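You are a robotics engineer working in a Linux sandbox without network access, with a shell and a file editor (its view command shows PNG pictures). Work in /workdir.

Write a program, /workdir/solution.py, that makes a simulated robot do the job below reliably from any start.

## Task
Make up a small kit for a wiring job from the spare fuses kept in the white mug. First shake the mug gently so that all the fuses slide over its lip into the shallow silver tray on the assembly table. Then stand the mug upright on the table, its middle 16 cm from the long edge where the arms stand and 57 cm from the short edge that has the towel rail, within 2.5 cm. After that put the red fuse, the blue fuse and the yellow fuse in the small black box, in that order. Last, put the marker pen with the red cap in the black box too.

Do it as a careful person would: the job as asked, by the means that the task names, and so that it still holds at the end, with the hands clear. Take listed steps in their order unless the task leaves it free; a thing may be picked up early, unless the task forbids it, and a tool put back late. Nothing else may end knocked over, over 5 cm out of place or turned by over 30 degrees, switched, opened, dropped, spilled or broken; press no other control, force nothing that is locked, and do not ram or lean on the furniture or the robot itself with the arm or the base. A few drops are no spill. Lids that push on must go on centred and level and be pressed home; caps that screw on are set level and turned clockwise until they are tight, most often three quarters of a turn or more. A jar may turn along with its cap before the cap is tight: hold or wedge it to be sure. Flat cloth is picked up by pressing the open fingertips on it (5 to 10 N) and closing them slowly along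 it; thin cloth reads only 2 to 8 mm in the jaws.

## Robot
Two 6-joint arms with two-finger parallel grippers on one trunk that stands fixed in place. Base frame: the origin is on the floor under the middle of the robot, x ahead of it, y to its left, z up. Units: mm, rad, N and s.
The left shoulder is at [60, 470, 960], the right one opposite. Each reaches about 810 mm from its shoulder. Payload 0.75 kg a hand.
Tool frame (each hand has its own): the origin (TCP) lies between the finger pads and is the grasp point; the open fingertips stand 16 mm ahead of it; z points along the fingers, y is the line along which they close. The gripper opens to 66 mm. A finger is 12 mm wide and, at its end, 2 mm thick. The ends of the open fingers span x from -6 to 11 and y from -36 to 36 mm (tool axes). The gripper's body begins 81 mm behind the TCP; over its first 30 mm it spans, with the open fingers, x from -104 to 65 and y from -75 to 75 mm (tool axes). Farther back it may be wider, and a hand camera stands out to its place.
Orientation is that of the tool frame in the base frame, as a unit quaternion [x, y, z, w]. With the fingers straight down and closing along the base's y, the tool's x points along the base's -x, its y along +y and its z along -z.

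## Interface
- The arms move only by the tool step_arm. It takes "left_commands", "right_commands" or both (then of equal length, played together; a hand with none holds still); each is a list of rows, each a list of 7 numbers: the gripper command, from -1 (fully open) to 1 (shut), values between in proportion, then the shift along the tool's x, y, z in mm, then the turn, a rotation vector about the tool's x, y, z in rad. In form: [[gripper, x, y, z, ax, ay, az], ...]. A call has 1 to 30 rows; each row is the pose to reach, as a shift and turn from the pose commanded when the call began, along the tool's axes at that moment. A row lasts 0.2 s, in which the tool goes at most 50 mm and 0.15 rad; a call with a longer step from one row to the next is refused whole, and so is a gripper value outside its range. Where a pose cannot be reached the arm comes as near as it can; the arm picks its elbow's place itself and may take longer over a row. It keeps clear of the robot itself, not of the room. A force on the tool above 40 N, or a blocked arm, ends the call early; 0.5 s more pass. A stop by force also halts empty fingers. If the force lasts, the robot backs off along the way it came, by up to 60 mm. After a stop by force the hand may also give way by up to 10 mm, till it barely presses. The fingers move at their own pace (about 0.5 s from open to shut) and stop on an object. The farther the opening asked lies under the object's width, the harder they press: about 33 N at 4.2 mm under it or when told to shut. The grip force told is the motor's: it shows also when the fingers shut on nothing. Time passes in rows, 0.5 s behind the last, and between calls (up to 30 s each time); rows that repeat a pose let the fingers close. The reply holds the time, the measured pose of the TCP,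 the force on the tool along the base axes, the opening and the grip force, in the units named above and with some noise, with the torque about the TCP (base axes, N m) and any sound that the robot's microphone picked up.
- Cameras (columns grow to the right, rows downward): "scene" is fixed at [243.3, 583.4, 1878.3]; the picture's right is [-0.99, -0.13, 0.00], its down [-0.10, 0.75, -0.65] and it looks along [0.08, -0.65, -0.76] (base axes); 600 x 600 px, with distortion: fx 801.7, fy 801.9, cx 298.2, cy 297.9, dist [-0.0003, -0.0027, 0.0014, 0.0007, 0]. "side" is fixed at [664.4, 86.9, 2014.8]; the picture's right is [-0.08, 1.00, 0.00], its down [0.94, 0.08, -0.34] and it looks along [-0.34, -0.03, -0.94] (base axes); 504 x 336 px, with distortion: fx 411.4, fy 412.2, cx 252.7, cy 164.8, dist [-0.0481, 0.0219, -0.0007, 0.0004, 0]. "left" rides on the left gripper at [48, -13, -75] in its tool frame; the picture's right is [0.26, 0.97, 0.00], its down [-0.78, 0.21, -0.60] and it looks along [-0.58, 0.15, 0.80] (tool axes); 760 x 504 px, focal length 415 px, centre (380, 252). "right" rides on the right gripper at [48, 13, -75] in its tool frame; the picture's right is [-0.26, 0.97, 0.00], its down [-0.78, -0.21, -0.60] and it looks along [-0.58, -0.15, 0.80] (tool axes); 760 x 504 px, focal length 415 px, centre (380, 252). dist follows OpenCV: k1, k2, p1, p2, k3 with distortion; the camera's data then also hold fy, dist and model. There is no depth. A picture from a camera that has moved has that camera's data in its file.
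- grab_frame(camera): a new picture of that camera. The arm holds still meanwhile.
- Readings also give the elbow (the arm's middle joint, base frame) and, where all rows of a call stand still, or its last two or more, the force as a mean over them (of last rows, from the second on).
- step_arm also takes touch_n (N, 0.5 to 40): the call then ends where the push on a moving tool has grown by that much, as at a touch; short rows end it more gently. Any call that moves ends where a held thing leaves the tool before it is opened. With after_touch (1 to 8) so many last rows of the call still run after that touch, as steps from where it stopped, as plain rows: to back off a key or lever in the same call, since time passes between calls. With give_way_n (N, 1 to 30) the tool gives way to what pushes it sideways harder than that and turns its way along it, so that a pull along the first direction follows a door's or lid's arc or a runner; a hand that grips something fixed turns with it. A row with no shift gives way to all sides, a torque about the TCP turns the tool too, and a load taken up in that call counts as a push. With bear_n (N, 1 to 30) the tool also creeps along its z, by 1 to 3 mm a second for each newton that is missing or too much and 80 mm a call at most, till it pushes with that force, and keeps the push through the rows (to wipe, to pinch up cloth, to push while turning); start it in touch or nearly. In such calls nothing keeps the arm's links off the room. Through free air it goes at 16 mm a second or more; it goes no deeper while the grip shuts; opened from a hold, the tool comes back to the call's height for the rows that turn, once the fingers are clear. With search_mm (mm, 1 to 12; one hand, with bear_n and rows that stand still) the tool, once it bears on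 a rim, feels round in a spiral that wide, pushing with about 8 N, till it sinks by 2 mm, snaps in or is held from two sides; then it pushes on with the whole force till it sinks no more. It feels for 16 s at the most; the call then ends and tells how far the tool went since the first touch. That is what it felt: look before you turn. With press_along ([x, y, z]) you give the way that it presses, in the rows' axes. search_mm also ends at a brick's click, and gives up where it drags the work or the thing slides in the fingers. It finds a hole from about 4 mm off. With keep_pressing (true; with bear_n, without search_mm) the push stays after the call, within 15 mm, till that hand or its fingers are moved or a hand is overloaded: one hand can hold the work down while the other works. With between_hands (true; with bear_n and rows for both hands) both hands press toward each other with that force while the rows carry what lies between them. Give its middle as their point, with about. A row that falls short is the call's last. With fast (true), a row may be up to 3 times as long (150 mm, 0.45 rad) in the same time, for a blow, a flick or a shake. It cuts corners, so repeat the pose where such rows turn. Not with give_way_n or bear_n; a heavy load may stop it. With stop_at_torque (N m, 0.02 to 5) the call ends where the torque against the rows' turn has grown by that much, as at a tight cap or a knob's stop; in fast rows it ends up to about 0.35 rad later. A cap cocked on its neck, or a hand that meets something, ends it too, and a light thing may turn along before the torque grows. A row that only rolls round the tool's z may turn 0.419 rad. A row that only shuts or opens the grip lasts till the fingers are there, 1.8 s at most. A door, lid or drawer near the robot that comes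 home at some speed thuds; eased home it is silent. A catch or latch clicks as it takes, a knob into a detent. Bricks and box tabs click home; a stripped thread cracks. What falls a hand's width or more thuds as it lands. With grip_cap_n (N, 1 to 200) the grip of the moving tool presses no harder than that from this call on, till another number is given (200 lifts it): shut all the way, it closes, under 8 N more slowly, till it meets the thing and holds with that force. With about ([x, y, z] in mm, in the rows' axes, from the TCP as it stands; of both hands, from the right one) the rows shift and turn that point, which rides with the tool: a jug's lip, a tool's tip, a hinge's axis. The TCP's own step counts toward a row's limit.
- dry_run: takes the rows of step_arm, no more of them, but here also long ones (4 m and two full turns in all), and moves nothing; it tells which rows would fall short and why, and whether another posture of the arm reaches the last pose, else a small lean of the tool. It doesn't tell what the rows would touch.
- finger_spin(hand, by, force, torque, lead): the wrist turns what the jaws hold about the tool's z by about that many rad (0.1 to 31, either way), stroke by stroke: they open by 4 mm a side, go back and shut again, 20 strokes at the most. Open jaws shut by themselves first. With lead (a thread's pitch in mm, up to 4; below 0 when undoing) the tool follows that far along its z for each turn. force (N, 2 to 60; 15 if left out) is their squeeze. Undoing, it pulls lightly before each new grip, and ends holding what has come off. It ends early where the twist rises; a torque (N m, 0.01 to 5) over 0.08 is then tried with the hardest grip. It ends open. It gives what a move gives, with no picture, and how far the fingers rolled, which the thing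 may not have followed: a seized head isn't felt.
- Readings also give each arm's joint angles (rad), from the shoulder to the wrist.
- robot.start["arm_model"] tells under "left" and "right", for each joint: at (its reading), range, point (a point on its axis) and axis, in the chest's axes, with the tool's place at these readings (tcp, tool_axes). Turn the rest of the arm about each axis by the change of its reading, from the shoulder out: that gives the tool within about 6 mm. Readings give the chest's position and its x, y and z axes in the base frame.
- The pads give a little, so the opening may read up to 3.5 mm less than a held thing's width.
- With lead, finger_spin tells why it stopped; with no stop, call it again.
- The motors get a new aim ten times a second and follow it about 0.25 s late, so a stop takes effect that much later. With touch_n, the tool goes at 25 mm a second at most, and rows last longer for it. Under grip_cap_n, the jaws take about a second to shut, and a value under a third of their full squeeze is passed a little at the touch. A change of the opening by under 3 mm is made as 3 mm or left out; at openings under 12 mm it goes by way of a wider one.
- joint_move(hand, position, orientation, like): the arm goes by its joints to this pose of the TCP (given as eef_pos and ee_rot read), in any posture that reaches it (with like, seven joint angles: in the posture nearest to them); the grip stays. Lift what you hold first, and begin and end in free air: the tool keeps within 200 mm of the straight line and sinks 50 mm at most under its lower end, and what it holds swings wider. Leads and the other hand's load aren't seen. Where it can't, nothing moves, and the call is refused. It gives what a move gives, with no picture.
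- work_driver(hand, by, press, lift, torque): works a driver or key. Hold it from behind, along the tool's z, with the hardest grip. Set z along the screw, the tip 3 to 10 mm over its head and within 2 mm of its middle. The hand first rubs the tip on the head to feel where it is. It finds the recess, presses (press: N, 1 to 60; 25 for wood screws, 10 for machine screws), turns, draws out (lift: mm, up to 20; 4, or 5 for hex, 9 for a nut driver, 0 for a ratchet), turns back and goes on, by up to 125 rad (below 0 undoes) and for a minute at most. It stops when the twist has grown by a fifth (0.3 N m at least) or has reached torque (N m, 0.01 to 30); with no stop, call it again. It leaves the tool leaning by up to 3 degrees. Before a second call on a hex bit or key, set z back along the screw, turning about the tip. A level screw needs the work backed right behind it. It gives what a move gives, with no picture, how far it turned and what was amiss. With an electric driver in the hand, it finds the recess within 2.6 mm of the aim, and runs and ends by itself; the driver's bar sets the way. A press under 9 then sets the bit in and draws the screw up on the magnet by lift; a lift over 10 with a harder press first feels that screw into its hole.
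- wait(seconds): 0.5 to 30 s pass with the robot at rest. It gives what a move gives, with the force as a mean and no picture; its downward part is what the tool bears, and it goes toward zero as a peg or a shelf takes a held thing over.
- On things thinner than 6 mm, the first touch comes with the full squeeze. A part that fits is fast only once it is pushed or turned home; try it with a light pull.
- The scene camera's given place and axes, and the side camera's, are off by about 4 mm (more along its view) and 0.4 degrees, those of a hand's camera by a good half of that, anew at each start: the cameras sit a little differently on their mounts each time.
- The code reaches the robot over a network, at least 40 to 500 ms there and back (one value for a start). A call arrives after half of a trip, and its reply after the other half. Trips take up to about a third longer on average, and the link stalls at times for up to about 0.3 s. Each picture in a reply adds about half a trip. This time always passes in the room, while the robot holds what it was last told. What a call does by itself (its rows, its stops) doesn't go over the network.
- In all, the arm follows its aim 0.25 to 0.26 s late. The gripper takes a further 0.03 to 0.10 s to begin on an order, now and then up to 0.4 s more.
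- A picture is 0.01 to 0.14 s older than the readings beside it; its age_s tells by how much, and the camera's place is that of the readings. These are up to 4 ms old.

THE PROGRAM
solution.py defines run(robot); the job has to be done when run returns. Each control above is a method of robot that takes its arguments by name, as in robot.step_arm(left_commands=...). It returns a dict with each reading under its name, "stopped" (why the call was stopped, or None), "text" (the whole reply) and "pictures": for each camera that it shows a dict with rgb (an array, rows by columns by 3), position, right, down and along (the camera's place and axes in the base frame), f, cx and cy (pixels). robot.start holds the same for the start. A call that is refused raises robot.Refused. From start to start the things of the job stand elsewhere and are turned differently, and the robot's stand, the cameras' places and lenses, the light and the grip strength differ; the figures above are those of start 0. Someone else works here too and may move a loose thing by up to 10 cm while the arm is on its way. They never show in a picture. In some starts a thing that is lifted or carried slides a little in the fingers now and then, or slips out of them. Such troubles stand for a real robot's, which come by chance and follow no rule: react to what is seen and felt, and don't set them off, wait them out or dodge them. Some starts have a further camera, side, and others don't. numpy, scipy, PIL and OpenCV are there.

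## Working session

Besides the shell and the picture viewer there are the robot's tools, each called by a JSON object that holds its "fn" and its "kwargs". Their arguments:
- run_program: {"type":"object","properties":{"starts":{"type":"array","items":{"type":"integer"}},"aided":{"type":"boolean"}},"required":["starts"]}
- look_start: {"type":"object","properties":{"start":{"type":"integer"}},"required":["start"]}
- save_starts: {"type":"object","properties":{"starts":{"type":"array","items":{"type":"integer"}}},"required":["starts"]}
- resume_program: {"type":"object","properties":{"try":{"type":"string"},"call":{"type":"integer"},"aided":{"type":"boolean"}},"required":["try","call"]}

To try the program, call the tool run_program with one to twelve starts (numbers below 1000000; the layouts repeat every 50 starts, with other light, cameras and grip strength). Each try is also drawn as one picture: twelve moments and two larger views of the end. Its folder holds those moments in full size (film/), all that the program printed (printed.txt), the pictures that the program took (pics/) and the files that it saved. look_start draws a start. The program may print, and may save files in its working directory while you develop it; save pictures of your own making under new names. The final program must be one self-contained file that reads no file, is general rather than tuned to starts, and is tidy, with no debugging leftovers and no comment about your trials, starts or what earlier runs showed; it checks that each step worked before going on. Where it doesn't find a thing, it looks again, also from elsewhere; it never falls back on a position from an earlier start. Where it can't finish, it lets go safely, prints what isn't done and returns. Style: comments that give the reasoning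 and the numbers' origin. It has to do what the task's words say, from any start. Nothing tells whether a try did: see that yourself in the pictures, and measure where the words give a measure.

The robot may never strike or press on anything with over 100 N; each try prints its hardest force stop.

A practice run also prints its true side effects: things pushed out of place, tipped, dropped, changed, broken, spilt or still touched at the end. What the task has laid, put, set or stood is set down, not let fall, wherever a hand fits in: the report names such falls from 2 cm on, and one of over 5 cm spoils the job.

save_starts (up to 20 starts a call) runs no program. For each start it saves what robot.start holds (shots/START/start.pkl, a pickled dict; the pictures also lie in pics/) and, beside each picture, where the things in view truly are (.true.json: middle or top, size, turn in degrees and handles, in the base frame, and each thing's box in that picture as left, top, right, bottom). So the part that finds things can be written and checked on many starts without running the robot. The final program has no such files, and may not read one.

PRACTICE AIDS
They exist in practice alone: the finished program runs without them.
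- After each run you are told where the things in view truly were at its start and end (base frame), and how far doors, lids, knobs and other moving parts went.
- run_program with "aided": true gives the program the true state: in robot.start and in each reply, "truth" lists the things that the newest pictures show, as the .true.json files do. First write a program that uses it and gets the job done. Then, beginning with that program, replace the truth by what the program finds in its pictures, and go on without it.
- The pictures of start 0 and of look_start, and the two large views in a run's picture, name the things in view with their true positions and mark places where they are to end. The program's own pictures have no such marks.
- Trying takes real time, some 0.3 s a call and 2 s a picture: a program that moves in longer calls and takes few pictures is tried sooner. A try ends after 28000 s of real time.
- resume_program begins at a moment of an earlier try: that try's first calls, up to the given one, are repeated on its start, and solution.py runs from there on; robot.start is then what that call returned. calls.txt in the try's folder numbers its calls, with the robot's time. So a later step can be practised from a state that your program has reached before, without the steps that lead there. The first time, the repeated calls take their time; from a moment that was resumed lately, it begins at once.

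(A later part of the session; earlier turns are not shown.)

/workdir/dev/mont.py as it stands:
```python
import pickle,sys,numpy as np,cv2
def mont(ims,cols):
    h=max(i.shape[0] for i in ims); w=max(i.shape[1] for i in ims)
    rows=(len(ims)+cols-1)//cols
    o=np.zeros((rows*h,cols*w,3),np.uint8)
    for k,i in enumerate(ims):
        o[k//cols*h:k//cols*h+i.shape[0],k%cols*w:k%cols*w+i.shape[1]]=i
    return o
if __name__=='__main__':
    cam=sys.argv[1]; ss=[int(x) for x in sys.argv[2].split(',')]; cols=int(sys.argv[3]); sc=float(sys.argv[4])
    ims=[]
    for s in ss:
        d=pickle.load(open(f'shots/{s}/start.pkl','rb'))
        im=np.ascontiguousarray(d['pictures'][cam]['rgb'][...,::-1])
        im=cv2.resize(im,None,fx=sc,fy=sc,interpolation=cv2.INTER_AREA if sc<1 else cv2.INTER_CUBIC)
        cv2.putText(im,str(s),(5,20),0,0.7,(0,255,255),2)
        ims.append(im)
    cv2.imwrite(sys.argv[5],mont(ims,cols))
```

View /workdir/runs/004_start3/pics/000_scene.png

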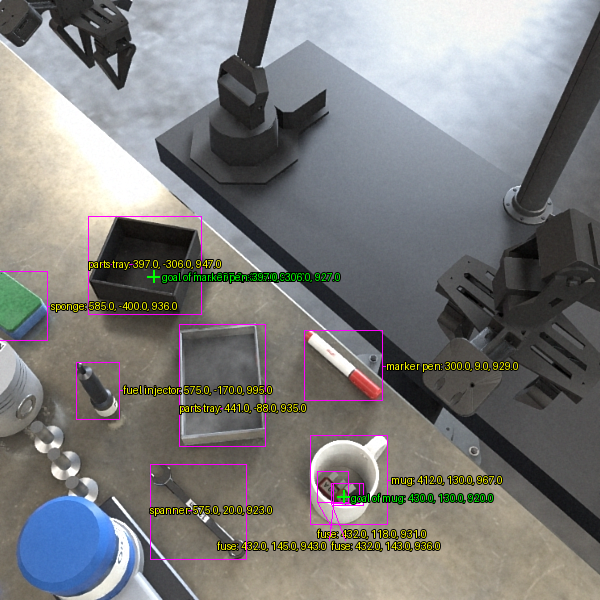

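```bash
cd /workdir; cat > dev/base.py <<'E'
import pickle, time
import numpy as np
from scipy.spatial.transform import Rotation as Rot
np.set_printoptions(precision=2, suppress=True, linewidth=200)

def pose_of(r, h):
    return np.array(r[h+'_eef_pos'], float), Rot.from_quat(r[h+'_ee_rot']).as_matrix()

def tool_R(azim, pitch, roll=0.0):
    """fingers point along azimuth azim (deg), pitch below the horizontal (deg)"""
    a, p = np.radians([azim, pitch])
    z = np.array([np.cos(a)*np.cos(p), np.sin(a)*np.cos(p), -np.sin(p)])
    y = np.array([-np.sin(a), np.cos(a), 0.0])
    R = np.c_[np.cross(y, z), y, z]
    return R @ Rot.from_euler('z', roll, degrees=True).as_matrix()

class Dev:
    def __init__(s, robot):
        s.robot = robot; s.r = robot.start; s.log = []; s.g = {'left': -1.0, 'right': -1.0}
        s.note('start', s.r)
    def note(s, tag, r):
        s.r = {**s.r, **r}
        s.log.append((tag, {k: v for k, v in r.items()}))
    def save(s):
        pickle.dump(s.log, open('log.pkl', 'wb'))
    def show(s, h, tag=''):
        r = s.r
        print(tag, 't', r['clock'], np.array(r[h+'_eef_pos']), 'F', np.array(r[h+'_contact_force']), 'T', np.array(r[h+'_torque']), 'w', r[h+'_width'], r[h+'_grasp_force'], 'q', np.array(r[h+'_joint angles']), r['stopped'])
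    def rows(s, h, rows, tag='rows', **kw):
        t = time.time()
        r = s.robot.step_arm(**{h+'_commands': [[float(x) for x in row] for row in rows]}, **kw)
        s.note(tag, r); s.dt = time.time()-t
        return r
    def go(s, h, p, R=None, step=35, turn=0.12, hold=1, tag='go', **kw):
        p = np.array(p, float)
        while True:
            p0, R0 = pose_of(s.r, h)
            R1 = R0 if R is None else R
            d = R0.T @ (p-p0); w = Rot.from_matrix(R0.T @ R1).as_rotvec()
            n = int(max(1, np.ceil(np.linalg.norm(d)/step), np.ceil(np.linalg.norm(w)/turn)))
            m = min(n, 30-hold)
            rows = [[s.g[h], *(d*k/n), *(w*k/n)] for k in range(1, m+1)]
            r = s.rows(h, rows+[rows[-1]]*hold, tag, **kw)
            if m == n or r['stopped']: break
        p1, Rr = pose_of(s.r, h)
        s.show(h, tag); print('     err', p1-p, np.degrees(Rot.from_matrix(Rr@R1.T).as_rotvec()), 'real', round(s.dt, 2), list(r.get('pictures', {})))
        return r
    def grip(s, h, g, n=3, **kw):
        s.g[h] = g
        r = s.rows(h, [[g, 0, 0, 0, 0, 0, 0]]*n, 'grip', **kw); s.show(h, 'grip'); return r
    def frame(s, cam, tag='frame'):
        t = time.time(); r = s.robot.grab_frame(camera=cam); s.note(tag, r); s.dt = time.time()-t
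        return r
    def truth(s, name):
        return [o for o in s.r['truth'] if o['name'] == name]
E
cat > dev/e1.py <<'E'
def run(robot):
    d = Dev(robot)
    print([m for m in dir(robot) if not m.startswith('_')])
    print(robot.start['truth'])
    mug = np.array(d.truth('mug')[0]['centre']) + [19, 0, 0]
    tray = np.array([o for o in d.truth('parts tray') if o['size'][2] < 40][0]['centre'])
    try:
        r = d.go('left', [mug[0]-40, mug[1]+30, 1090], tool_R(-30, 90))
        print(r['text']); print(r.keys())
        r = d.frame('left'); print(r['text'], r.keys(), d.dt)
        r = d.go('left', [mug[0]-40, mug[1]+30, 1090], tool_R(-30, 90))
        d.go('left', [mug[0]-130, mug[1], 1040], tool_R(-10, 50)); d.frame('left')
        d.go('left', [mug[0]-130, mug[1], 990], tool_R(0, 25)); d.frame('left'); d.frame('scene')
        d.go('left', [mug[0]-100, mug[1], 985], tool_R(0, 25)); d.frame('left')
        d.go('left', [mug[0]-130, mug[1]+120, 1000], tool_R(-30, 25)); d.frame('left')
        d.go('left', [mug[0]-30, mug[1]+140, 990], tool_R(-70, 40)); d.frame('left')
        d.go('left', [mug[0]-100, 400, 1100], tool_R(0, 90)); d.frame('left')
        d.go('right', [tray[0]-60, tray[1]-60, 1080], tool_R(45, 80)); d.frame('right')
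        d.go('right', [tray[0]-20, tray[1]-20, 1010], tool_R(45, 80)); d.frame('right')
        d.go('right', [tray[0], tray[1], 970], tool_R(45, 80)); d.frame('right'); d.frame('scene')
        for k in range(4):
            d.go('right', [tray[0], tray[1], 970], tool_R(45, 80))
        d.grip('right', 0.0); d.frame('right')
        d.grip('right', 1.0); d.frame('right')
        r = d.go('right', [tray[0], tray[1], 920], None, step=4, touch_n=4); print(r['text'])
        d.frame('right')
        r = robot.dry_run(right_commands=[[1, 0, 0, -100, 0, 0, 0], [1, -600, 0, -100, 0, 0, 0]]); print(r)
    finally:
        d.save()
E
cat dev/base.py dev/e1.py > solution.py
```

```text
(no output)
```

{"fn": "run_program", "kwargs": {"starts": [3], "aided": true}}

```text
start 3: the program ran to its end; ended at 36 s after 34 calls; force stops 0; side effects: none; picture: runs/005_start3/film.png
truly, at the start (base frame, mm): mug middle [412.0, 130.0, 967.0], turned -180.0 degrees; parts tray middle [441.0, -88.0, 935.0], turned -128.0 degrees; assembly table top [682.0, -223.0, 920.0], turned -90.0 degrees; fuse middle [432.0, 118.0, 931.0], turned -90.0 degrees; parts tray middle [397.0, -306.0, 947.0], turned -56.0 degrees; fuse middle [432.0, 143.0, 936.0], turned -90.0 degrees; fuse middle [432.0, 145.0, 943.0], turned -98.0 degrees; marker pen middle [300.0, 9.0, 929.0], turned 91.0 degrees; sponge middle [585.0, -400.0, 936.0]; spanner middle [575.0, 20.0, 923.0], turned -86.0 degrees; fuel injector middle [575.0, -170.0, 995.0], turned -90.0 degrees; radiator cap middle [570.0, 435.0, 935.0], turned -10.0 degrees
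truly, at the end (base frame, mm): mug middle [412.0, 130.0, 967.0], turned -180.0 degrees; parts tray middle [356.0, -120.0, 935.0], turned -129.0 degrees; assembly table top [682.0, -223.0, 920.0], turned -90.0 degrees; fuse middle [432.0, 118.0, 931.0], turned -90.0 degrees; parts tray middle [397.0, -306.0, 947.0], turned -56.0 degrees; fuse middle [432.0, 143.0, 936.0], turned -90.0 degrees; fuse middle [432.0, 145.0, 943.0], turned -98.0 degrees; marker pen middle [300.0, 9.0, 929.0], turned 91.0 degrees; fuel injector middle [575.0, -170.0, 995.0], turned -90.0 degrees; spanner middle [575.0, 20.0, 923.0], turned -86.0 degrees; tappet middle [665.0, -100.0, 947.0], turned -90.0 degrees; tappet middle [661.0, -145.0, 947.0], turned -90.0 degrees; tappet middle [657.0, -190.0, 947.0], turned -90.0 degrees; fitted oil filter middle [700.0, -10.0, 1028.0], turned -90.0 degrees; piston middle [670.0, -280.0, 972.0], turned -70.0 degrees; test port plug middle [700.0, 75.0, 973.0], turned -90.0 degrees
truly, parts that move: ring filer crank turns from 0 (shut) to 360 (open) degrees: 0 at the start, 0 to 0 on the way, 0 at the end; cap tester pump handle turns from 0 (shut) to 35 (open) degrees: -0 at the start, -0 to -0 on the way, -0 at the end; cap tester bleed button slides from 0 (shut) to 6 (open) mm: -0 at the start, -0 to -0 on the way, -0 at the end
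m is stretched; short by 561.0 mm and 0.0 rad; no clear posture reaches the last pose from here)', 'right hand would fall short': 'row 2 (row 2: the arm is stretched; short by 561.0 mm and 0.0 rad; no clear posture reaches the last pose from here)', 'truth': [{'name': 'mug', 'centre': [412.0, 130.0, 967.0], 'size': [116.0, 78.0, 95.0], 'yaw': -180.0, 'tilt': 0, 'foot_top_z': [920.0, 1015.0], 'handles': [[358.0, 130.0, 975.0]]}, {'name': 'parts tray', 'centre': [356.0, -120.0, 935.0], 'size': [160.0, 110.0, 30.0], 'yaw': -129.0, 'tilt': 0, 'foot_top_z': [920.0, 950.0]}, {'name': 'assembly table', 'top': [682.0, -223.0, 920.0], 'size': [1785.0, 765.0], 'yaw': -90.0}, {'name': 'fuse', 'centre': [432.0, 118.0, 931.0], 'size': [29.0, 32.0, 8.0], 'yaw': -90.0, 'tilt': 0, 'foot_top_z': [927.0, 935.0]}, {'name': 'parts tray', 'centre': [397.0, -306.0, 947.0], 'size': [130.0, 120.0, 55.0], 'yaw': -56.0, 'tilt': 0, 'foot_top_z': [920.0, 975.0]}, {'name': 'fuse', 'centre': [432.0, 143.0, 936.0], 'size': [29.0, 32.0, 8.0], 'yaw': -90.0, 'tilt': 20, 'foot_top_z': [927.0, 944.0]}, {'name': 'fuse', 'centre': [432.0, 145.0, 943.0], 'size': [29.0, 32.0, 8.0], 'yaw': -98.0, 'tilt': 20, 'foot_top_z': [934.0, 953.0]}, {'name': 'marker pen', 'centre': [300.0, 9.0, 929.0], 'size': [135.0, 20.0, 18.0], 'yaw': 91.0, 'tilt': 0, 'foot_top_z': [920.0, 938.0]}, {'name': 'fuel injector', 'centre': [575.0, -170.0, 995.0], 'size': [28.0, 28.0, 150.0], 'yaw': -90.0, 'tilt': 0, 'foot_top_z': [920.0, 1070.0]}, {'name': 'spanner', 'centre': [575.0, 20.0, 923.0], 'size': [160.0, 24.0, 6.0], 'yaw': -86.0, 'tilt': 0, 'foot_top_z': [920.0, 926.0]}, {'name': 'tappet', 'centre': [665.0, -100.0, 947.0], 'size': [38.0, 38.0, 55.0], 'yaw': -90.0, 'tilt': 0, 'foot_top_z': [920.0, 975.0]}, {'name': 'tappet', 'centre':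 [661.0, -145.0, 947.0], 'size': [38.0, 38.0, 55.0], 'yaw': -90.0, 'tilt': 0, 'foot_top_z': [920.0, 975.0]}, {'name': 'tappet', 'centre': [657.0, -190.0, 947.0], 'size': [38.0, 38.0, 55.0], 'yaw': -90.0, 'tilt': 0, 'foot_top_z': [920.0, 975.0]}, {'name': 'fitted oil filter', 'centre': [700.0, -10.0, 1028.0], 'size': [92.0, 92.0, 135.0], 'yaw': -90.0, 'tilt': 0, 'foot_top_z': [960.0, 1095.0]}, {'name': 'piston', 'centre': [670.0, -280.0, 972.0], 'size': [102.0, 102.0, 104.0], 'yaw': -70.0, 'tilt': 0, 'foot_top_z': [920.0, 1024.0]}, {'name': 'test port plug', 'centre': [700.0, 75.0, 973.0], 'size': [30.0, 30.0, 26.0], 'yaw': -90.0, 'tilt': 0, 'foot_top_z': [960.0, 986.0]}], 'pictures': {}}
```

```bash
cd /workdir; ls -la runs/005_start3 runs/005_start3/pics; grep -v "^\[{" runs/005_start3/printed.txt | cut -c1-400; cat runs/005_start3/calls.txt | cut -c1-200
```

```text
runs/005_start3:
total 21588
drwxr-xr-x 4 agent agent     4096 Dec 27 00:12 .
drwxr-xr-x 4 agent agent     4096 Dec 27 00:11 ..
-rw-r--r-- 1 agent agent      658 Jan  1  1970 calls.txt
drwxr-xr-x 2 agent agent     4096 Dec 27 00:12 film
-rw-r--r-- 1 agent agent   953783 Jan  1  1970 film.png
-rw-r--r-- 1 agent agent 21108164 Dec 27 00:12 log.pkl
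drwxr-xr-x 2 agent agent     4096 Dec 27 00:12 pics
-rw-r--r-- 1 agent agent    10010 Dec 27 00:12 printed.txt
-rw-r--r-- 1 agent agent     4400 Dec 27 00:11 solution.py

runs/005_start3/pics:
total 10552
drwxr-xr-x 2 agent agent   4096 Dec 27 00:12 .
drwxr-xr-x 4 agent agent   4096 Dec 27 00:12 ..
-rw-r--r-- 1 agent agent    196 Jan  1  1970 000_left.json
-rw-r--r-- 1 agent agent 525851 Jan  1  1970 000_left.png
-rw-r--r-- 1 agent agent    198 Jan  1  1970 000_right.json
-rw-r--r-- 1 agent agent 630734 Jan  1  1970 000_right.png
-rw-r--r-- 1 agent agent    274 Jan  1  1970 000_scene.json
-rw-r--r-- 1 agent agent 559934 Jan  1  1970 000_scene.png
-rw-r--r-- 1 agent agent    274 Jan  1  1970 000_side.json
-rw-r--r-- 1 agent agent 308434 Jan  1  1970 000_side.png
-rw-r--r-- 1 agent agent    198 Jan  1  1970 002_left.json
-rw-r--r-- 1 agent agent 517526 Jan  1  1970 002_left.png
-rw-r--r-- 1 agent agent    198 Jan  1  1970 006_left.json
-rw-r--r-- 1 agent agent 545670 Jan  1  1970 006_left.png
-rw-r--r-- 1 agent agent    195 Jan  1  1970 008_left.json
-rw-r--r-- 1 agent agent 564043 Jan  1  1970 008_left.png
-rw-r--r-- 1 agent agent    274 Jan  1  1970 009_scene.json
-rw-r--r-- 1 agent agent 557161 Jan  1  1970 009_scene.png
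-rw-r--r-- 1 agent agent    195 Jan  1  1970 011_left.json
-rw-r--r-- 1 agent agent 545114 Jan  1  1970 011_left.png
-rw-r--r-- 1 agent agent    195 Jan  1  1970 013_left.json
-rw-r--r-- 1 agent agent 570435 Jan  1  1970 013_left.png
-rw-r--r-- 1 agent agent    193 Jan  1  1970 016_left.json
-rw-r--r-- 1 agent agent 553459 Jan  1  1970 016_left.png
-rw-r--r-- 1 agent agent    195 Jan  1  1970 018_left.json
-rw-r--r-- 1 agent agent 549405 Jan  1  1970 018_left.png
-rw-r--r-- 1 agent agent    194 Jan  1  1970 020_right.json
-rw-r--r-- 1 agent agent 644948 Jan  1  1970 020_right.png
-rw-r--r-- 1 agent agent    197 Jan  1  1970 023_right.json
-rw-r--r-- 1 agent agent 630201 Jan  1  1970 023_right.png
-rw-r--r-- 1 agent agent    195 Jan  1  1970 025_right.json
-rw-r--r-- 1 agent agent 618409 Jan  1  1970 025_right.png
-rw-r--r-- 1 agent agent    274 Jan  1  1970 026_scene.json
-rw-r--r-- 1 agent agent 549741 Jan  1  1970 026_scene.png
-rw-r--r-- 1 agent agent    194 Jan  1  1970 033_right.json
-rw-r--r-- 1 agent agent 611347 Jan  1  1970 033_right.png
-rw-r--r-- 1 agent agent    197 Jan  1  1970 035_right.json
-rw-r--r-- 1 agent agent 597654 Jan  1  1970 035_right.png
-rw-r--r-- 1 agent agent    197 Jan  1  1970 037_right.json
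-rw-r--r-- 1 agent agent 597187 Jan  1  1970 037_right.png
['Refused', 'start']
go t 2.0 [ 387.6  159.7 1093.1] F [-6.9  5.6 -2.3] T [0.19 0.15 0.05] w 66.0 0.0 q [0.76 0.35 0.   0.97 0.   1.81 0.23] None
     err [-3.4 -0.3  3.1] [-0.11  0.03 -0.02] real 0.94 []
clock: 2.0
left_eef_pos: [387.6, 159.7, 1093.1]
left_ee_rot: [0.259, 0.966, -0.001, 0.0]
left_contact_force: [-6.9, 5.6, -2.3]
left_torque: [0.19, 0.15, 0.05]
left_width: 66.0
left_grasp_force: 0.0
left_joint angles: [0.757, 0.354, 0.0, 0.972, 0.002, 1.813, 0.234]
left_elbow: [175.9, 360.0, 1220.9]
right_eef_pos: [300.2, -470.2, 1158.4]
right_ee_rot: [0.0, 1.0, -0.001, -0.003]
right_contact_force: [-2.1, 0.0, -1.1]
right_torque: [-0.04, 0.05, 0.02]
right_width: 66.0
right_grasp_force: 0.0
right_joint angles: [0.0, -0.335, 0.0, 1.583, -0.002, 1.902, 0.0]
right_elbow: [17.0, -469.9, 1263.0]
left joints allow a turn about the tool's z of: [3.142, -2.793]
chest position: [-0.3, 0.0, 960.0]
chest axes: [[1.0, 0.0, 0.0], [0.0, 1.0, 0.0], [0.0, 0.0, 1.0]]
dict_keys(['stopped', 'text', 'clock', 'left_eef_pos', 'left_ee_rot', 'left_contact_force', 'left_torque', 'left_width', 'left_grasp_force', 'left_joint angles', 'left_elbow', 'right_eef_pos', 'right_ee_rot', 'right_contact_force', 'right_torque', 'right_width', 'right_grasp_force', 'right_joint angles', 'right_elbow', "left joints allow a turn about the tool's z of", 'chest position', 'chest axes
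taken dict_keys(['stopped', 'text', 'taken', 'truth', 'pictures']) 0.6888530254364014
go t 3.6 [ 390.9  160.3 1092.8] F [-1.5 -0.3  4.1] T [0.25 0.24 0.05] w 66.0 0.0 q [0.75 0.36 0.   0.97 0.   1.8  0.23] None
     err [-0.1  0.3  2.8] [-0.45 -0.35 -0.02] real 0.68 []
go t 6.0 [ 305.3  128.5 1028.1] F [  6.2 -15.2   2.9] T [0.23 0.14 0.2 ] w 66.0 0.1 q [ 1.22 -0.01  0.    1.84 -0.69  1.06  1.31] None
     err [  4.3  -1.5 -11.9] [1.77 0.54 0.24] real 1.15 []
go t 8.4 [ 301.4  131.6 1003. ] F [ 1.3 -1.9  4.5] T [-0.14  0.29 -0.21] w 66.0 0.0 q [ 1.39  0.1   0.    2.06 -1.3   1.18  2.1 ] None
     err [ 0.4  1.6 13. ] [-2.36 -0.25 -0.14] real 0.96 []
go t 10.5 [327.1 134.1 979.6] F [-4.5 11.3  2.4] T [ 0.09 -0.03  0.34] w 66.0 0.1 q [ 1.32  0.17  0.    2.05 -1.35  1.13  2.1 ] None
     err [-3.9  4.1 -5.4] [ 1.05 -0.09 -0.15] real 0.78 []
go t 12.9 [305.4 244.2 998.6] F [  4.8 -12.8   0.2] T [-0.05 -0.01  0.2 ] w 66.0 0.0 q [ 0.99 -0.47  0.    2.65 -1.82  0.44  2.07] None
     err [ 4.4 -5.8 -1.4] [-0.2   0.24  0.42] real 1.25 []
go t 15.0 [322.5 251.6 995.2] F [-7.5  2.5 -6.1] T [-0.14 -0.12  0.14] w 66.0 0.2 q [ 0.71 -0.48  0.    2.62 -2.7   0.08  2.71] None
     err [-78.5 -18.4   5.2] [-8.82 -7.22 30.75] real 1.03 []
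go t 16.5 [325.6 259.8 994.3] F [  0.2  -4.8 -10.1] T [-0.18 -0.23  0.14] w 66.0 0.0 q [ 0.66 -0.49  0.    2.6  -2.74 -0.03  2.74] None
     err [  -5.4 -140.2 -105.7] [-19.72 -55.74 -34.93] real 0.78 []
go t 19.9 [ 381.7 -151.2 1073.9] F [-12.4 -11.9  -6.9] T [-0.16  0.26 -0.04] w 66.0 0.0 q [ 0.78  0.21  0.    1.25 -0.01  1.51  0.  ] None
     err [ 0.7 -3.2 -6.1] [-0.85  0.22 -0.35] real 1.98 []
go t 22.0 [ 420.  -107.1 1013.9] F [-12.6 -15.5  -5.6] T [-0.32  0.19 -0.06] w 66.0 0.0 q [ 0.79  0.42  0.    1.14 -0.    1.41  0.  ] None
     err [-1.   0.9  3.9] [-0.26  0.2   0.09] real 1.32 []
go t 23.8 [440.8 -85.5 970.4] F [-14.6 -15.7  -2.6] T [-0.21  0.32  0.01] w 66.0 0.1 q [ 0.79  0.55  0.    1.08 -0.    1.34  0.  ] None
     err [-0.2  2.5  0.4] [-0.07  0.03  0.1 ] real 1.26 []
go t 25.9 [441.8 -84.2 969.5] F [6.2 7.  5.6] T [-0.23  0.26 -0.02] w 66.0 0.0 q [ 0.79  0.55  0.    1.09 -0.    1.32  0.  ] None
     err [ 0.8  3.8 -0.5] [ 0.36 -0.41  0.1 ] real 0.78 []
go t 27.1 [440.6 -88.4 964.7] F [ 1.7  3.3 -0.3] T [ 0.24 -0.25 -0.03] w 66.0 0.1 q [ 0.79  0.55  0.    1.1  -0.    1.33  0.  ] None
     err [-0.4 -0.4 -5.3] [-0.41  0.26  0.09] real 0.75 []
go t 28.4 [440.5 -88.6 964.6] F [ 2.2  3.  -3.2] T [ 0.27 -0.22 -0.01] w 66.0 0.1 q [ 0.79  0.55  0.    1.1  -0.    1.33  0.  ] None
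     err [-0.5 -0.6 -5.4] [-0.56  0.32  0.08] real 0.8 []
go t 29.5 [440.2 -89.4 965.1] F [-4.4 -3.4 -6.4] T [ 0.17 -0.32 -0.04] w 66.0 0.0 q [ 0.78  0.55  0.    1.1   0.01  1.33 -0.  ] None
     err [-0.8 -1.4 -4.9] [-0.38  0.78  0.08] real 0.6 []
grip t 31.1 [441.1 -89.  965.6] F [11.6 13.2  1.9] T [-0.22  0.24  0.01] w 33.0 0.0 q [ 0.78  0.55  0.    1.1   0.01  1.33 -0.  ] None
grip t 33.1 [441.2 -89.1 966.1] F [-1.7 -0.4 -5.3] T [ 0.19 -0.22 -0.03] w 0.0 26.1 q [ 0.78  0.55  0.    1.1   0.01  1.33 -0.  ] None
go t 34.8 [441.7 -88.6 964.1] F [11.9 11.1  4.8] T [-0.22  0.25  0.  ] w 0.0 25.8 q [ 0.78  0.55  0.    1.11  0.01  1.32 -0.  ] stopped in row 2 (right hand): the force on the tool changed by as much as was asked; the commanded pose now lies on the row's line, as far along as the tool got
     err [ 0.7 -0.6 44.1] [ 0.28 -0.38 -0.01] real 0.85 []
clock: 34.8
left_eef_pos: [327.2, 259.6, 999.7]
left_ee_rot: [0.284, 0.824, -0.165, 0.462]
left_contact_force: [0.4, 2.2, 3.5]
left_torque: [0.16, 0.27, -0.17]
left_width: 66.0
left_grasp_force: 0.1
left_joint angles: [0.66, -0.497, 0.0, 2.587, -2.759, -0.033, 2.763]
left_elbow: [-12.0, 526.0, 1252.0]
right_eef_pos: [441.7, -88.6, 964.1]
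right_ee_rot: [-0.381, 0.921, 0.035, 0.079]
right_contact_force: [11.9, 11.1, 4.8]
right_torque: [-0.22, 0.25, 0.0]
right_width: 0.0
right_grasp_force: 25.8
right_joint angles: [0.784, 0.545, 0.0, 1.108, 0.005, 1.316, -0.003]
right_elbow: [206.0, -324.1, 1186.1]
right joints allow a turn about the tool's z of: [2.967, -2.967]
chest position: [-0.3, 0.0, 960.0]
chest axes: [[1.0, 0.0, 0.0], [0.0, 1.0, 0.0], [0.0, 0.0, 1.0]]
stopped in row 2 (right hand): the force on the tool changed by as much as was asked; the commanded pose now lies on the row's line, as far along as the tool got
{'stopped': None, 'text': 'right hand would fall short: row 2 (row 2: the arm is stretched; short by 561.0 mm and 0.0 rad; no clear posture reaches the last pose from here)', 'right hand would fall short': 'row 2 (row 2: the arm is stretched; short by 561.0 mm and 0.0 rad; no clear posture reaches the last pose from here)', 'truth': [{'name': 'mug', 'centre': [412.0, 130.0, 967.0], 'size': [116.0,
1 2.0 s step_arm
2 2.3 s grab_frame
3 3.6 s step_arm
4 6.0 s step_arm
5 6.2 s grab_frame
6 8.4 s step_arm
7 8.7 s grab_frame
8 9.2 s grab_frame
9 10.5 s step_arm
10 10.8 s grab_frame
11 12.9 s step_arm
12 13.4 s grab_frame
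13 15.0 s step_arm
14 15.3 s grab_frame
15 16.5 s step_arm
16 16.8 s grab_frame
17 19.9 s step_arm
18 20.2 s grab_frame
19 22.0 s step_arm
20 22.2 s grab_frame
21 23.8 s step_arm
22 24.2 s grab_frame
23 24.6 s grab_frame
24 25.9 s step_arm
25 27.1 s step_arm
26 28.4 s step_arm
27 29.5 s step_arm
28 31.1 s step_arm
29 31.4 s grab_frame
30 33.1 s step_arm
31 33.4 s grab_frame
32 34.8 s step_arm
33 35.0 s grab_frame
34 35.5 s dry_run
```

View /workdir/runs/005_start3/film.png

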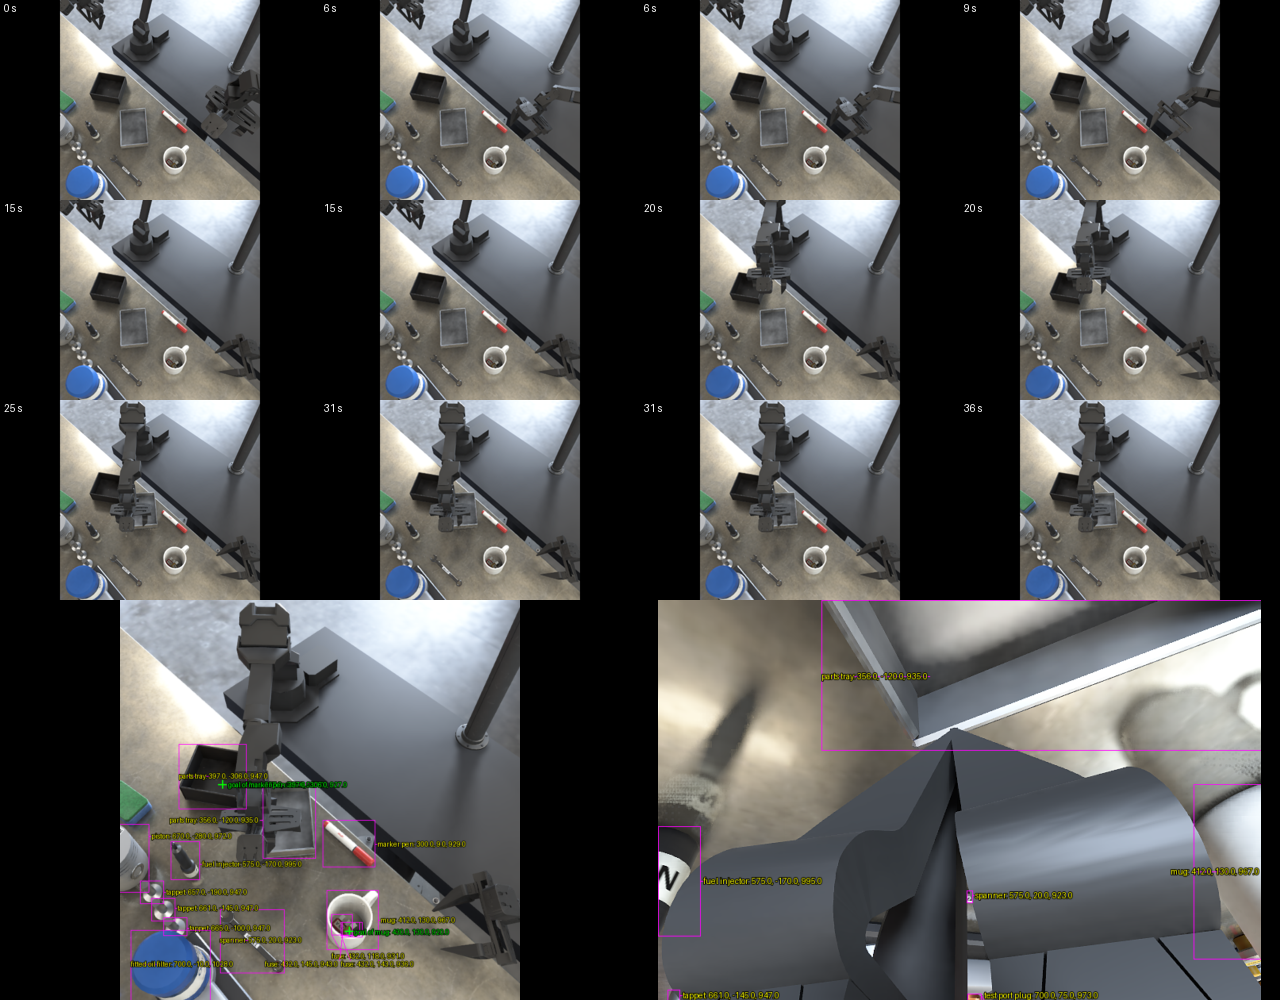

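```bash
cd /workdir; cat > dev/mp.py <<'E'
import sys,cv2,glob,os
sys.path.insert(0,'/workdir/dev')
from mont import mont
# usage: mp.py out cols scale files...
out,cols,sc=sys.argv[1],int(sys.argv[2]),float(sys.argv[3])
ims=[]
for f in sys.argv[4:]:
    im=cv2.imread(f)
    im=cv2.resize(im,None,fx=sc,fy=sc,interpolation=cv2.INTER_AREA if sc<1 else cv2.INTER_CUBIC)
    cv2.putText(im,os.path.basename(f)[:-4],(5,18),0,0.55,(0,255,255),2)
    ims.append(im)
cv2.imwrite(out,mont(ims,cols))
E
P=runs/005_start3/pics; python3 dev/mp.py v/a.png 2 1 $P/002_left.png $P/006_left.png $P/008_left.png $P/011_left.png $P/013_left.png $P/016_left.png;  python3 dev/mp.py v/b.png 2 1 $P/020_right.png $P/023_right.png $P/025_right.png $P/033_right.png
```

```text
(no output)
```

View /workdir/v/a.png

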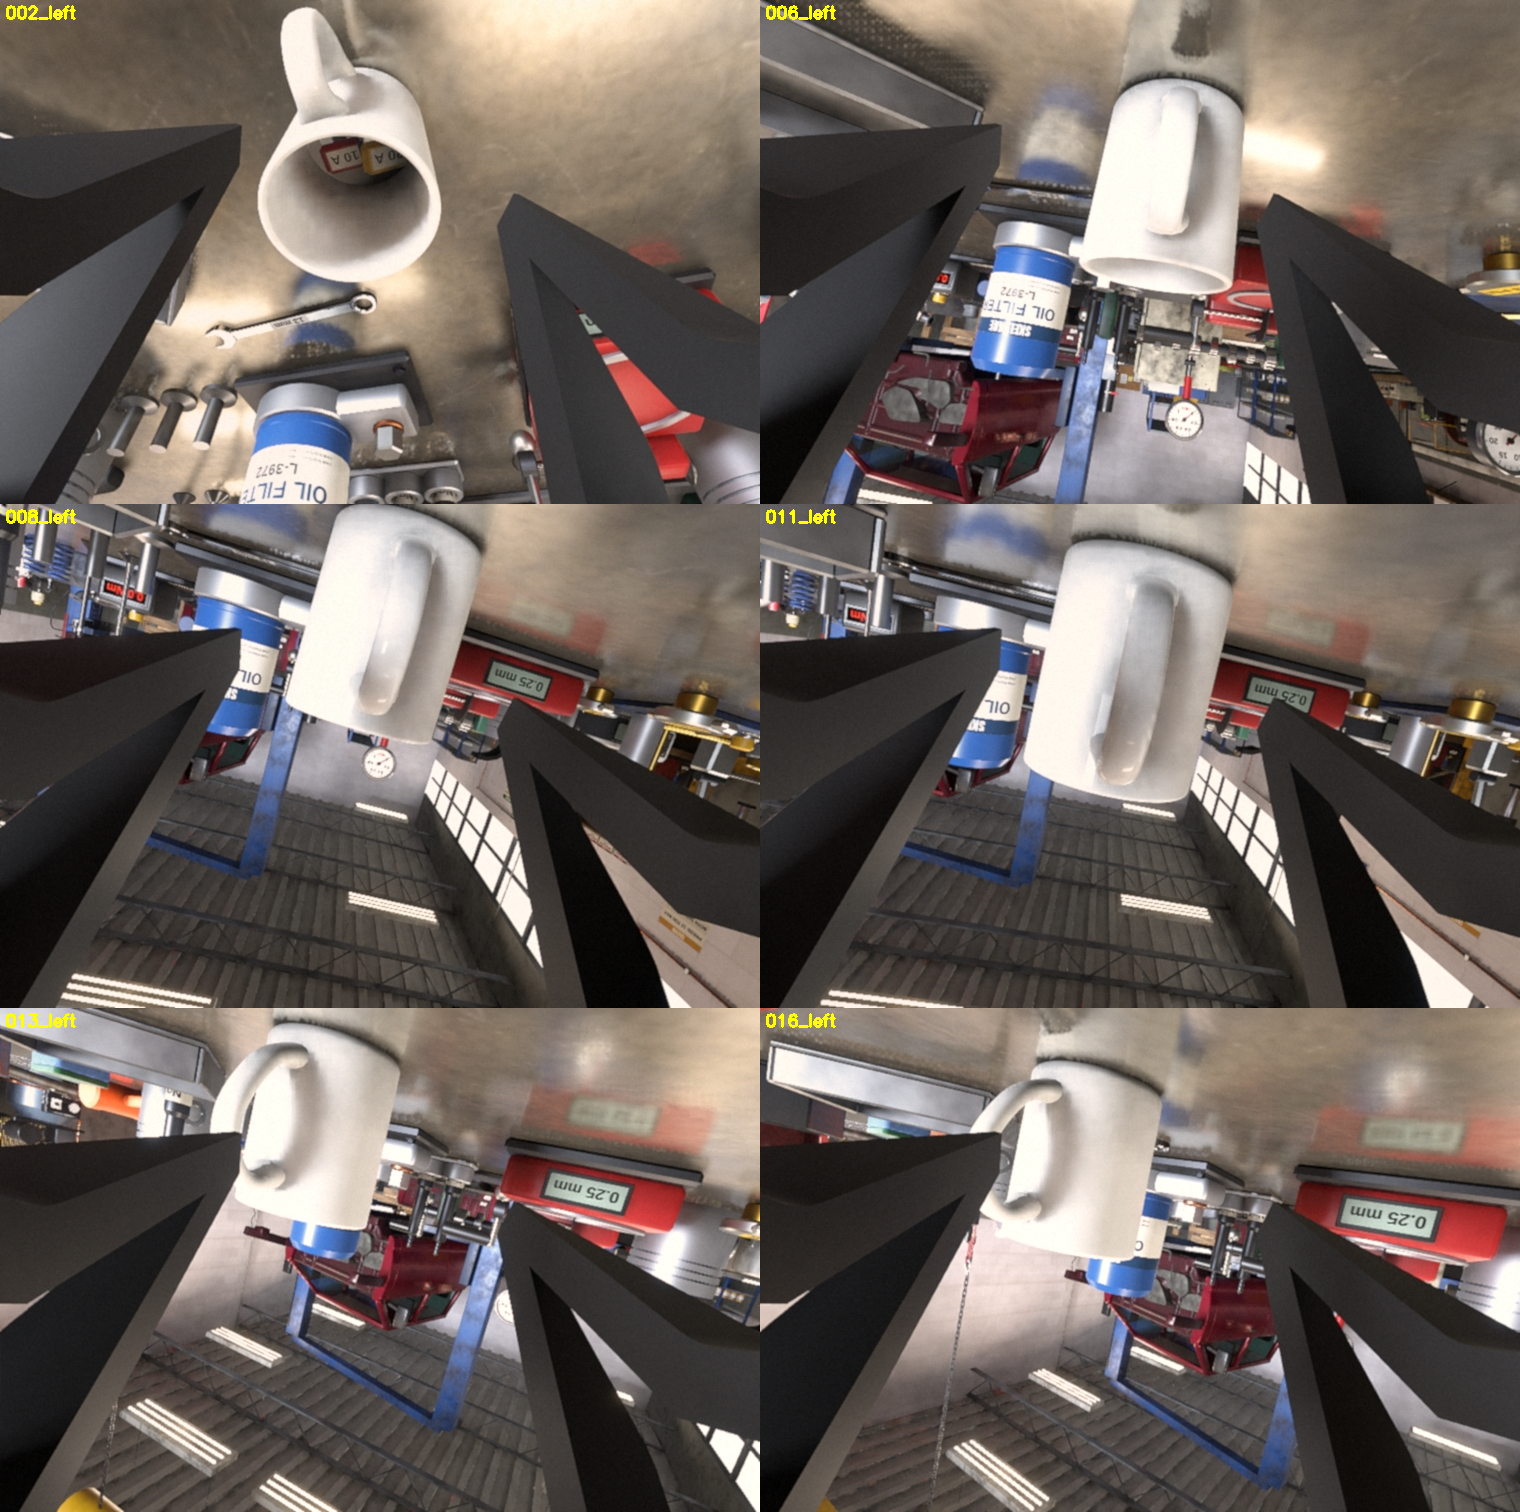

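View /workdir/v/b.png

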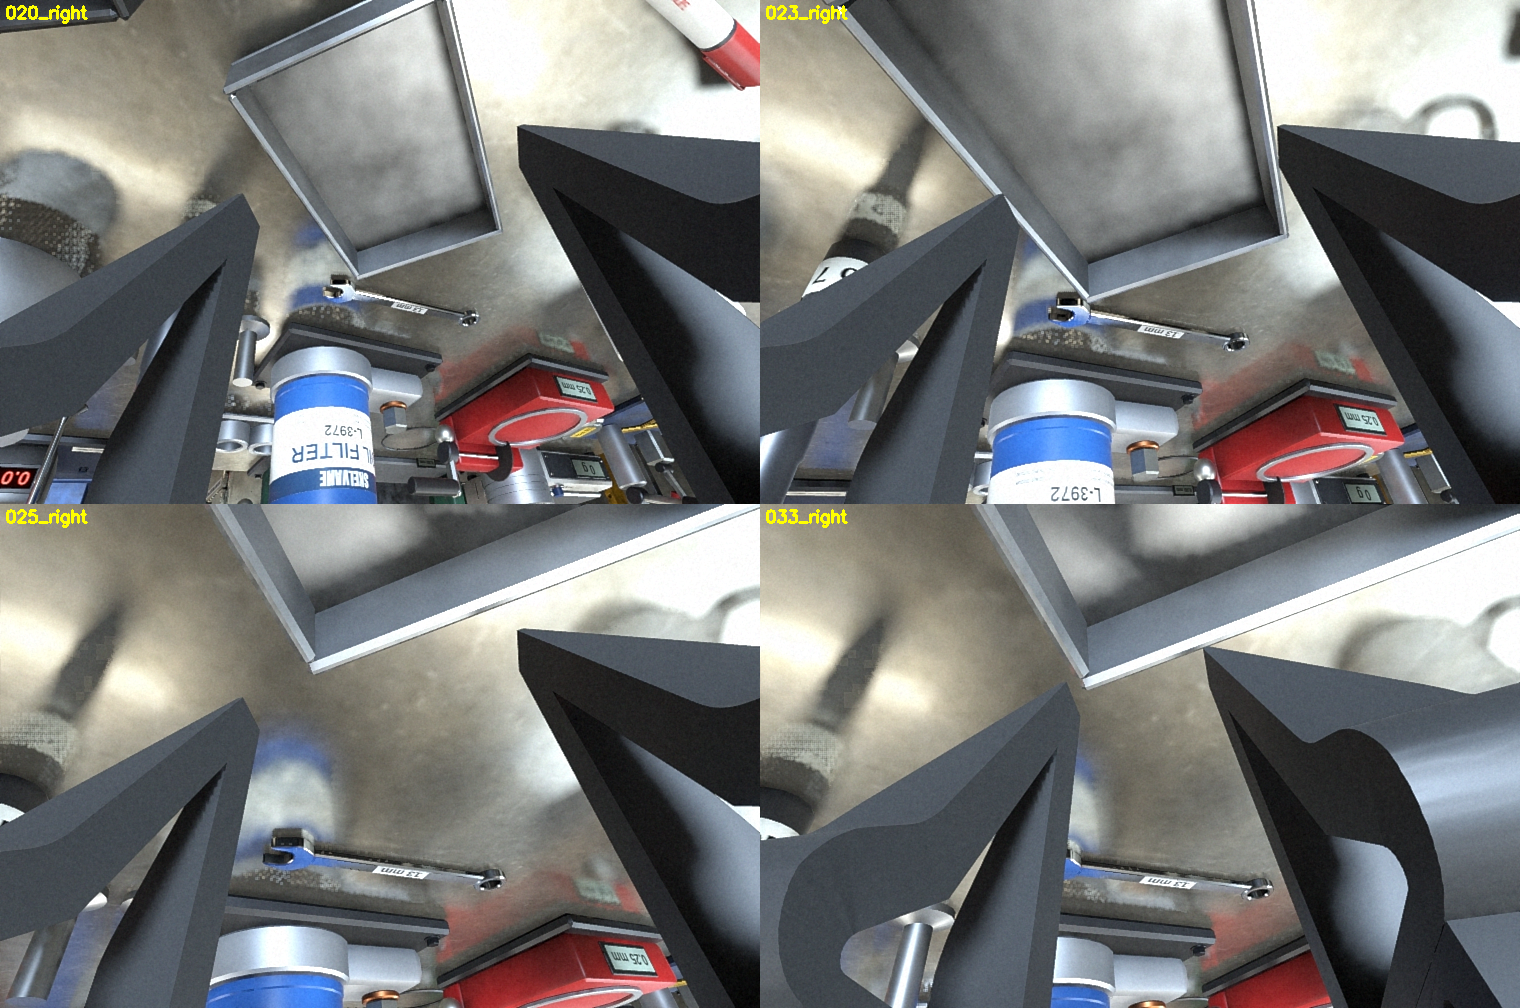

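```bash
cd /workdir; cat > dev/ov.py <<'E'
import sys,pickle,cv2,numpy as np
sys.path.insert(0,'/workdir/dev')
from mont import mont
from scipy.spatial.transform import Rotation as Rot
def proj(p,X):
    R=np.array([p['right'],p['down'],p['along']]); c=(np.atleast_2d(X)-np.array(p['position']))@R.T
    x,y=c[:,0]/c[:,2],c[:,1]/c[:,2]
    if 'dist' in p:
        k1,k2,p1,p2,k3=p['dist']; r2=x*x+y*y; g=1+k1*r2+k2*r2**2+k3*r2**3
        x,y=x*g+2*p1*x*y+p2*(r2+2*x*x),y*g+p1*(r2+2*y*y)+2*p2*x*y
    uv=np.c_[p['f']*x+p['cx'],p.get('fy',p['f'])*y+p['cy']]
    uv[c[:,2]<5]=np.nan
    return uv
def poly(im,p,X,col,closed=True):
    X=np.array(X,float)
    if closed: X=np.r_[X,X[:1]]
    X=np.concatenate([np.linspace(a,b,8) for a,b in zip(X[:-1],X[1:])])
    uv=proj(p,X)
    for a,b in zip(uv[:-1],uv[1:]):
        if np.isfinite([a,b]).all() and np.abs([a,b]).max()<3000: cv2.line(im,tuple((a*16).astype(int)),tuple((b*16).astype(int)),col,1,cv2.LINE_AA,4)
def draw(p,truth):
    im=np.ascontiguousarray(p['rgb'][...,::-1])
    for o in truth:
        if 'size' not in o or 'centre' not in o: continue
        c=np.array(o['centre']);s=np.array(o['size']);R=Rot.from_euler('z',o['yaw'],degrees=True).as_matrix()
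        if o['name']=='mug' and o['tilt']==0:
            a=c-R[:,0]*19; t=np.linspace(0,2*np.pi,30)
            for z in(-47.5,47.5): poly(im,p,a+np.c_[39*np.cos(t),39*np.sin(t),z+0*t],(0,255,0))
        elif o['name'] in('parts tray','marker pen','fuse'):
            for z in(-1,1): poly(im,p,[c+R@(s/2*[a,b,z]) for a,b in((1,1),(1,-1),(-1,-1),(-1,1))],(0,255,0) if z>0 else (255,0,255))
    return im
if __name__=='__main__':
    log=pickle.load(open(sys.argv[1]+'/log.pkl','rb'))
    ims=[]
    for tag,r in log:
        for cam,p in r.get('pictures',{}).items():
            if cam in sys.argv[2].split(','): ims.append(draw(p,r['truth']))
    sel=[int(i) for i in sys.argv[3].split(',')]
    cv2.imwrite('/workdir/v/a.png',mont([ims[i] for i in sel],2))
E
python3 dev/ov.py runs/005_start3 left,right 1,2,3,5,9,10
```

```text
(no output)
```

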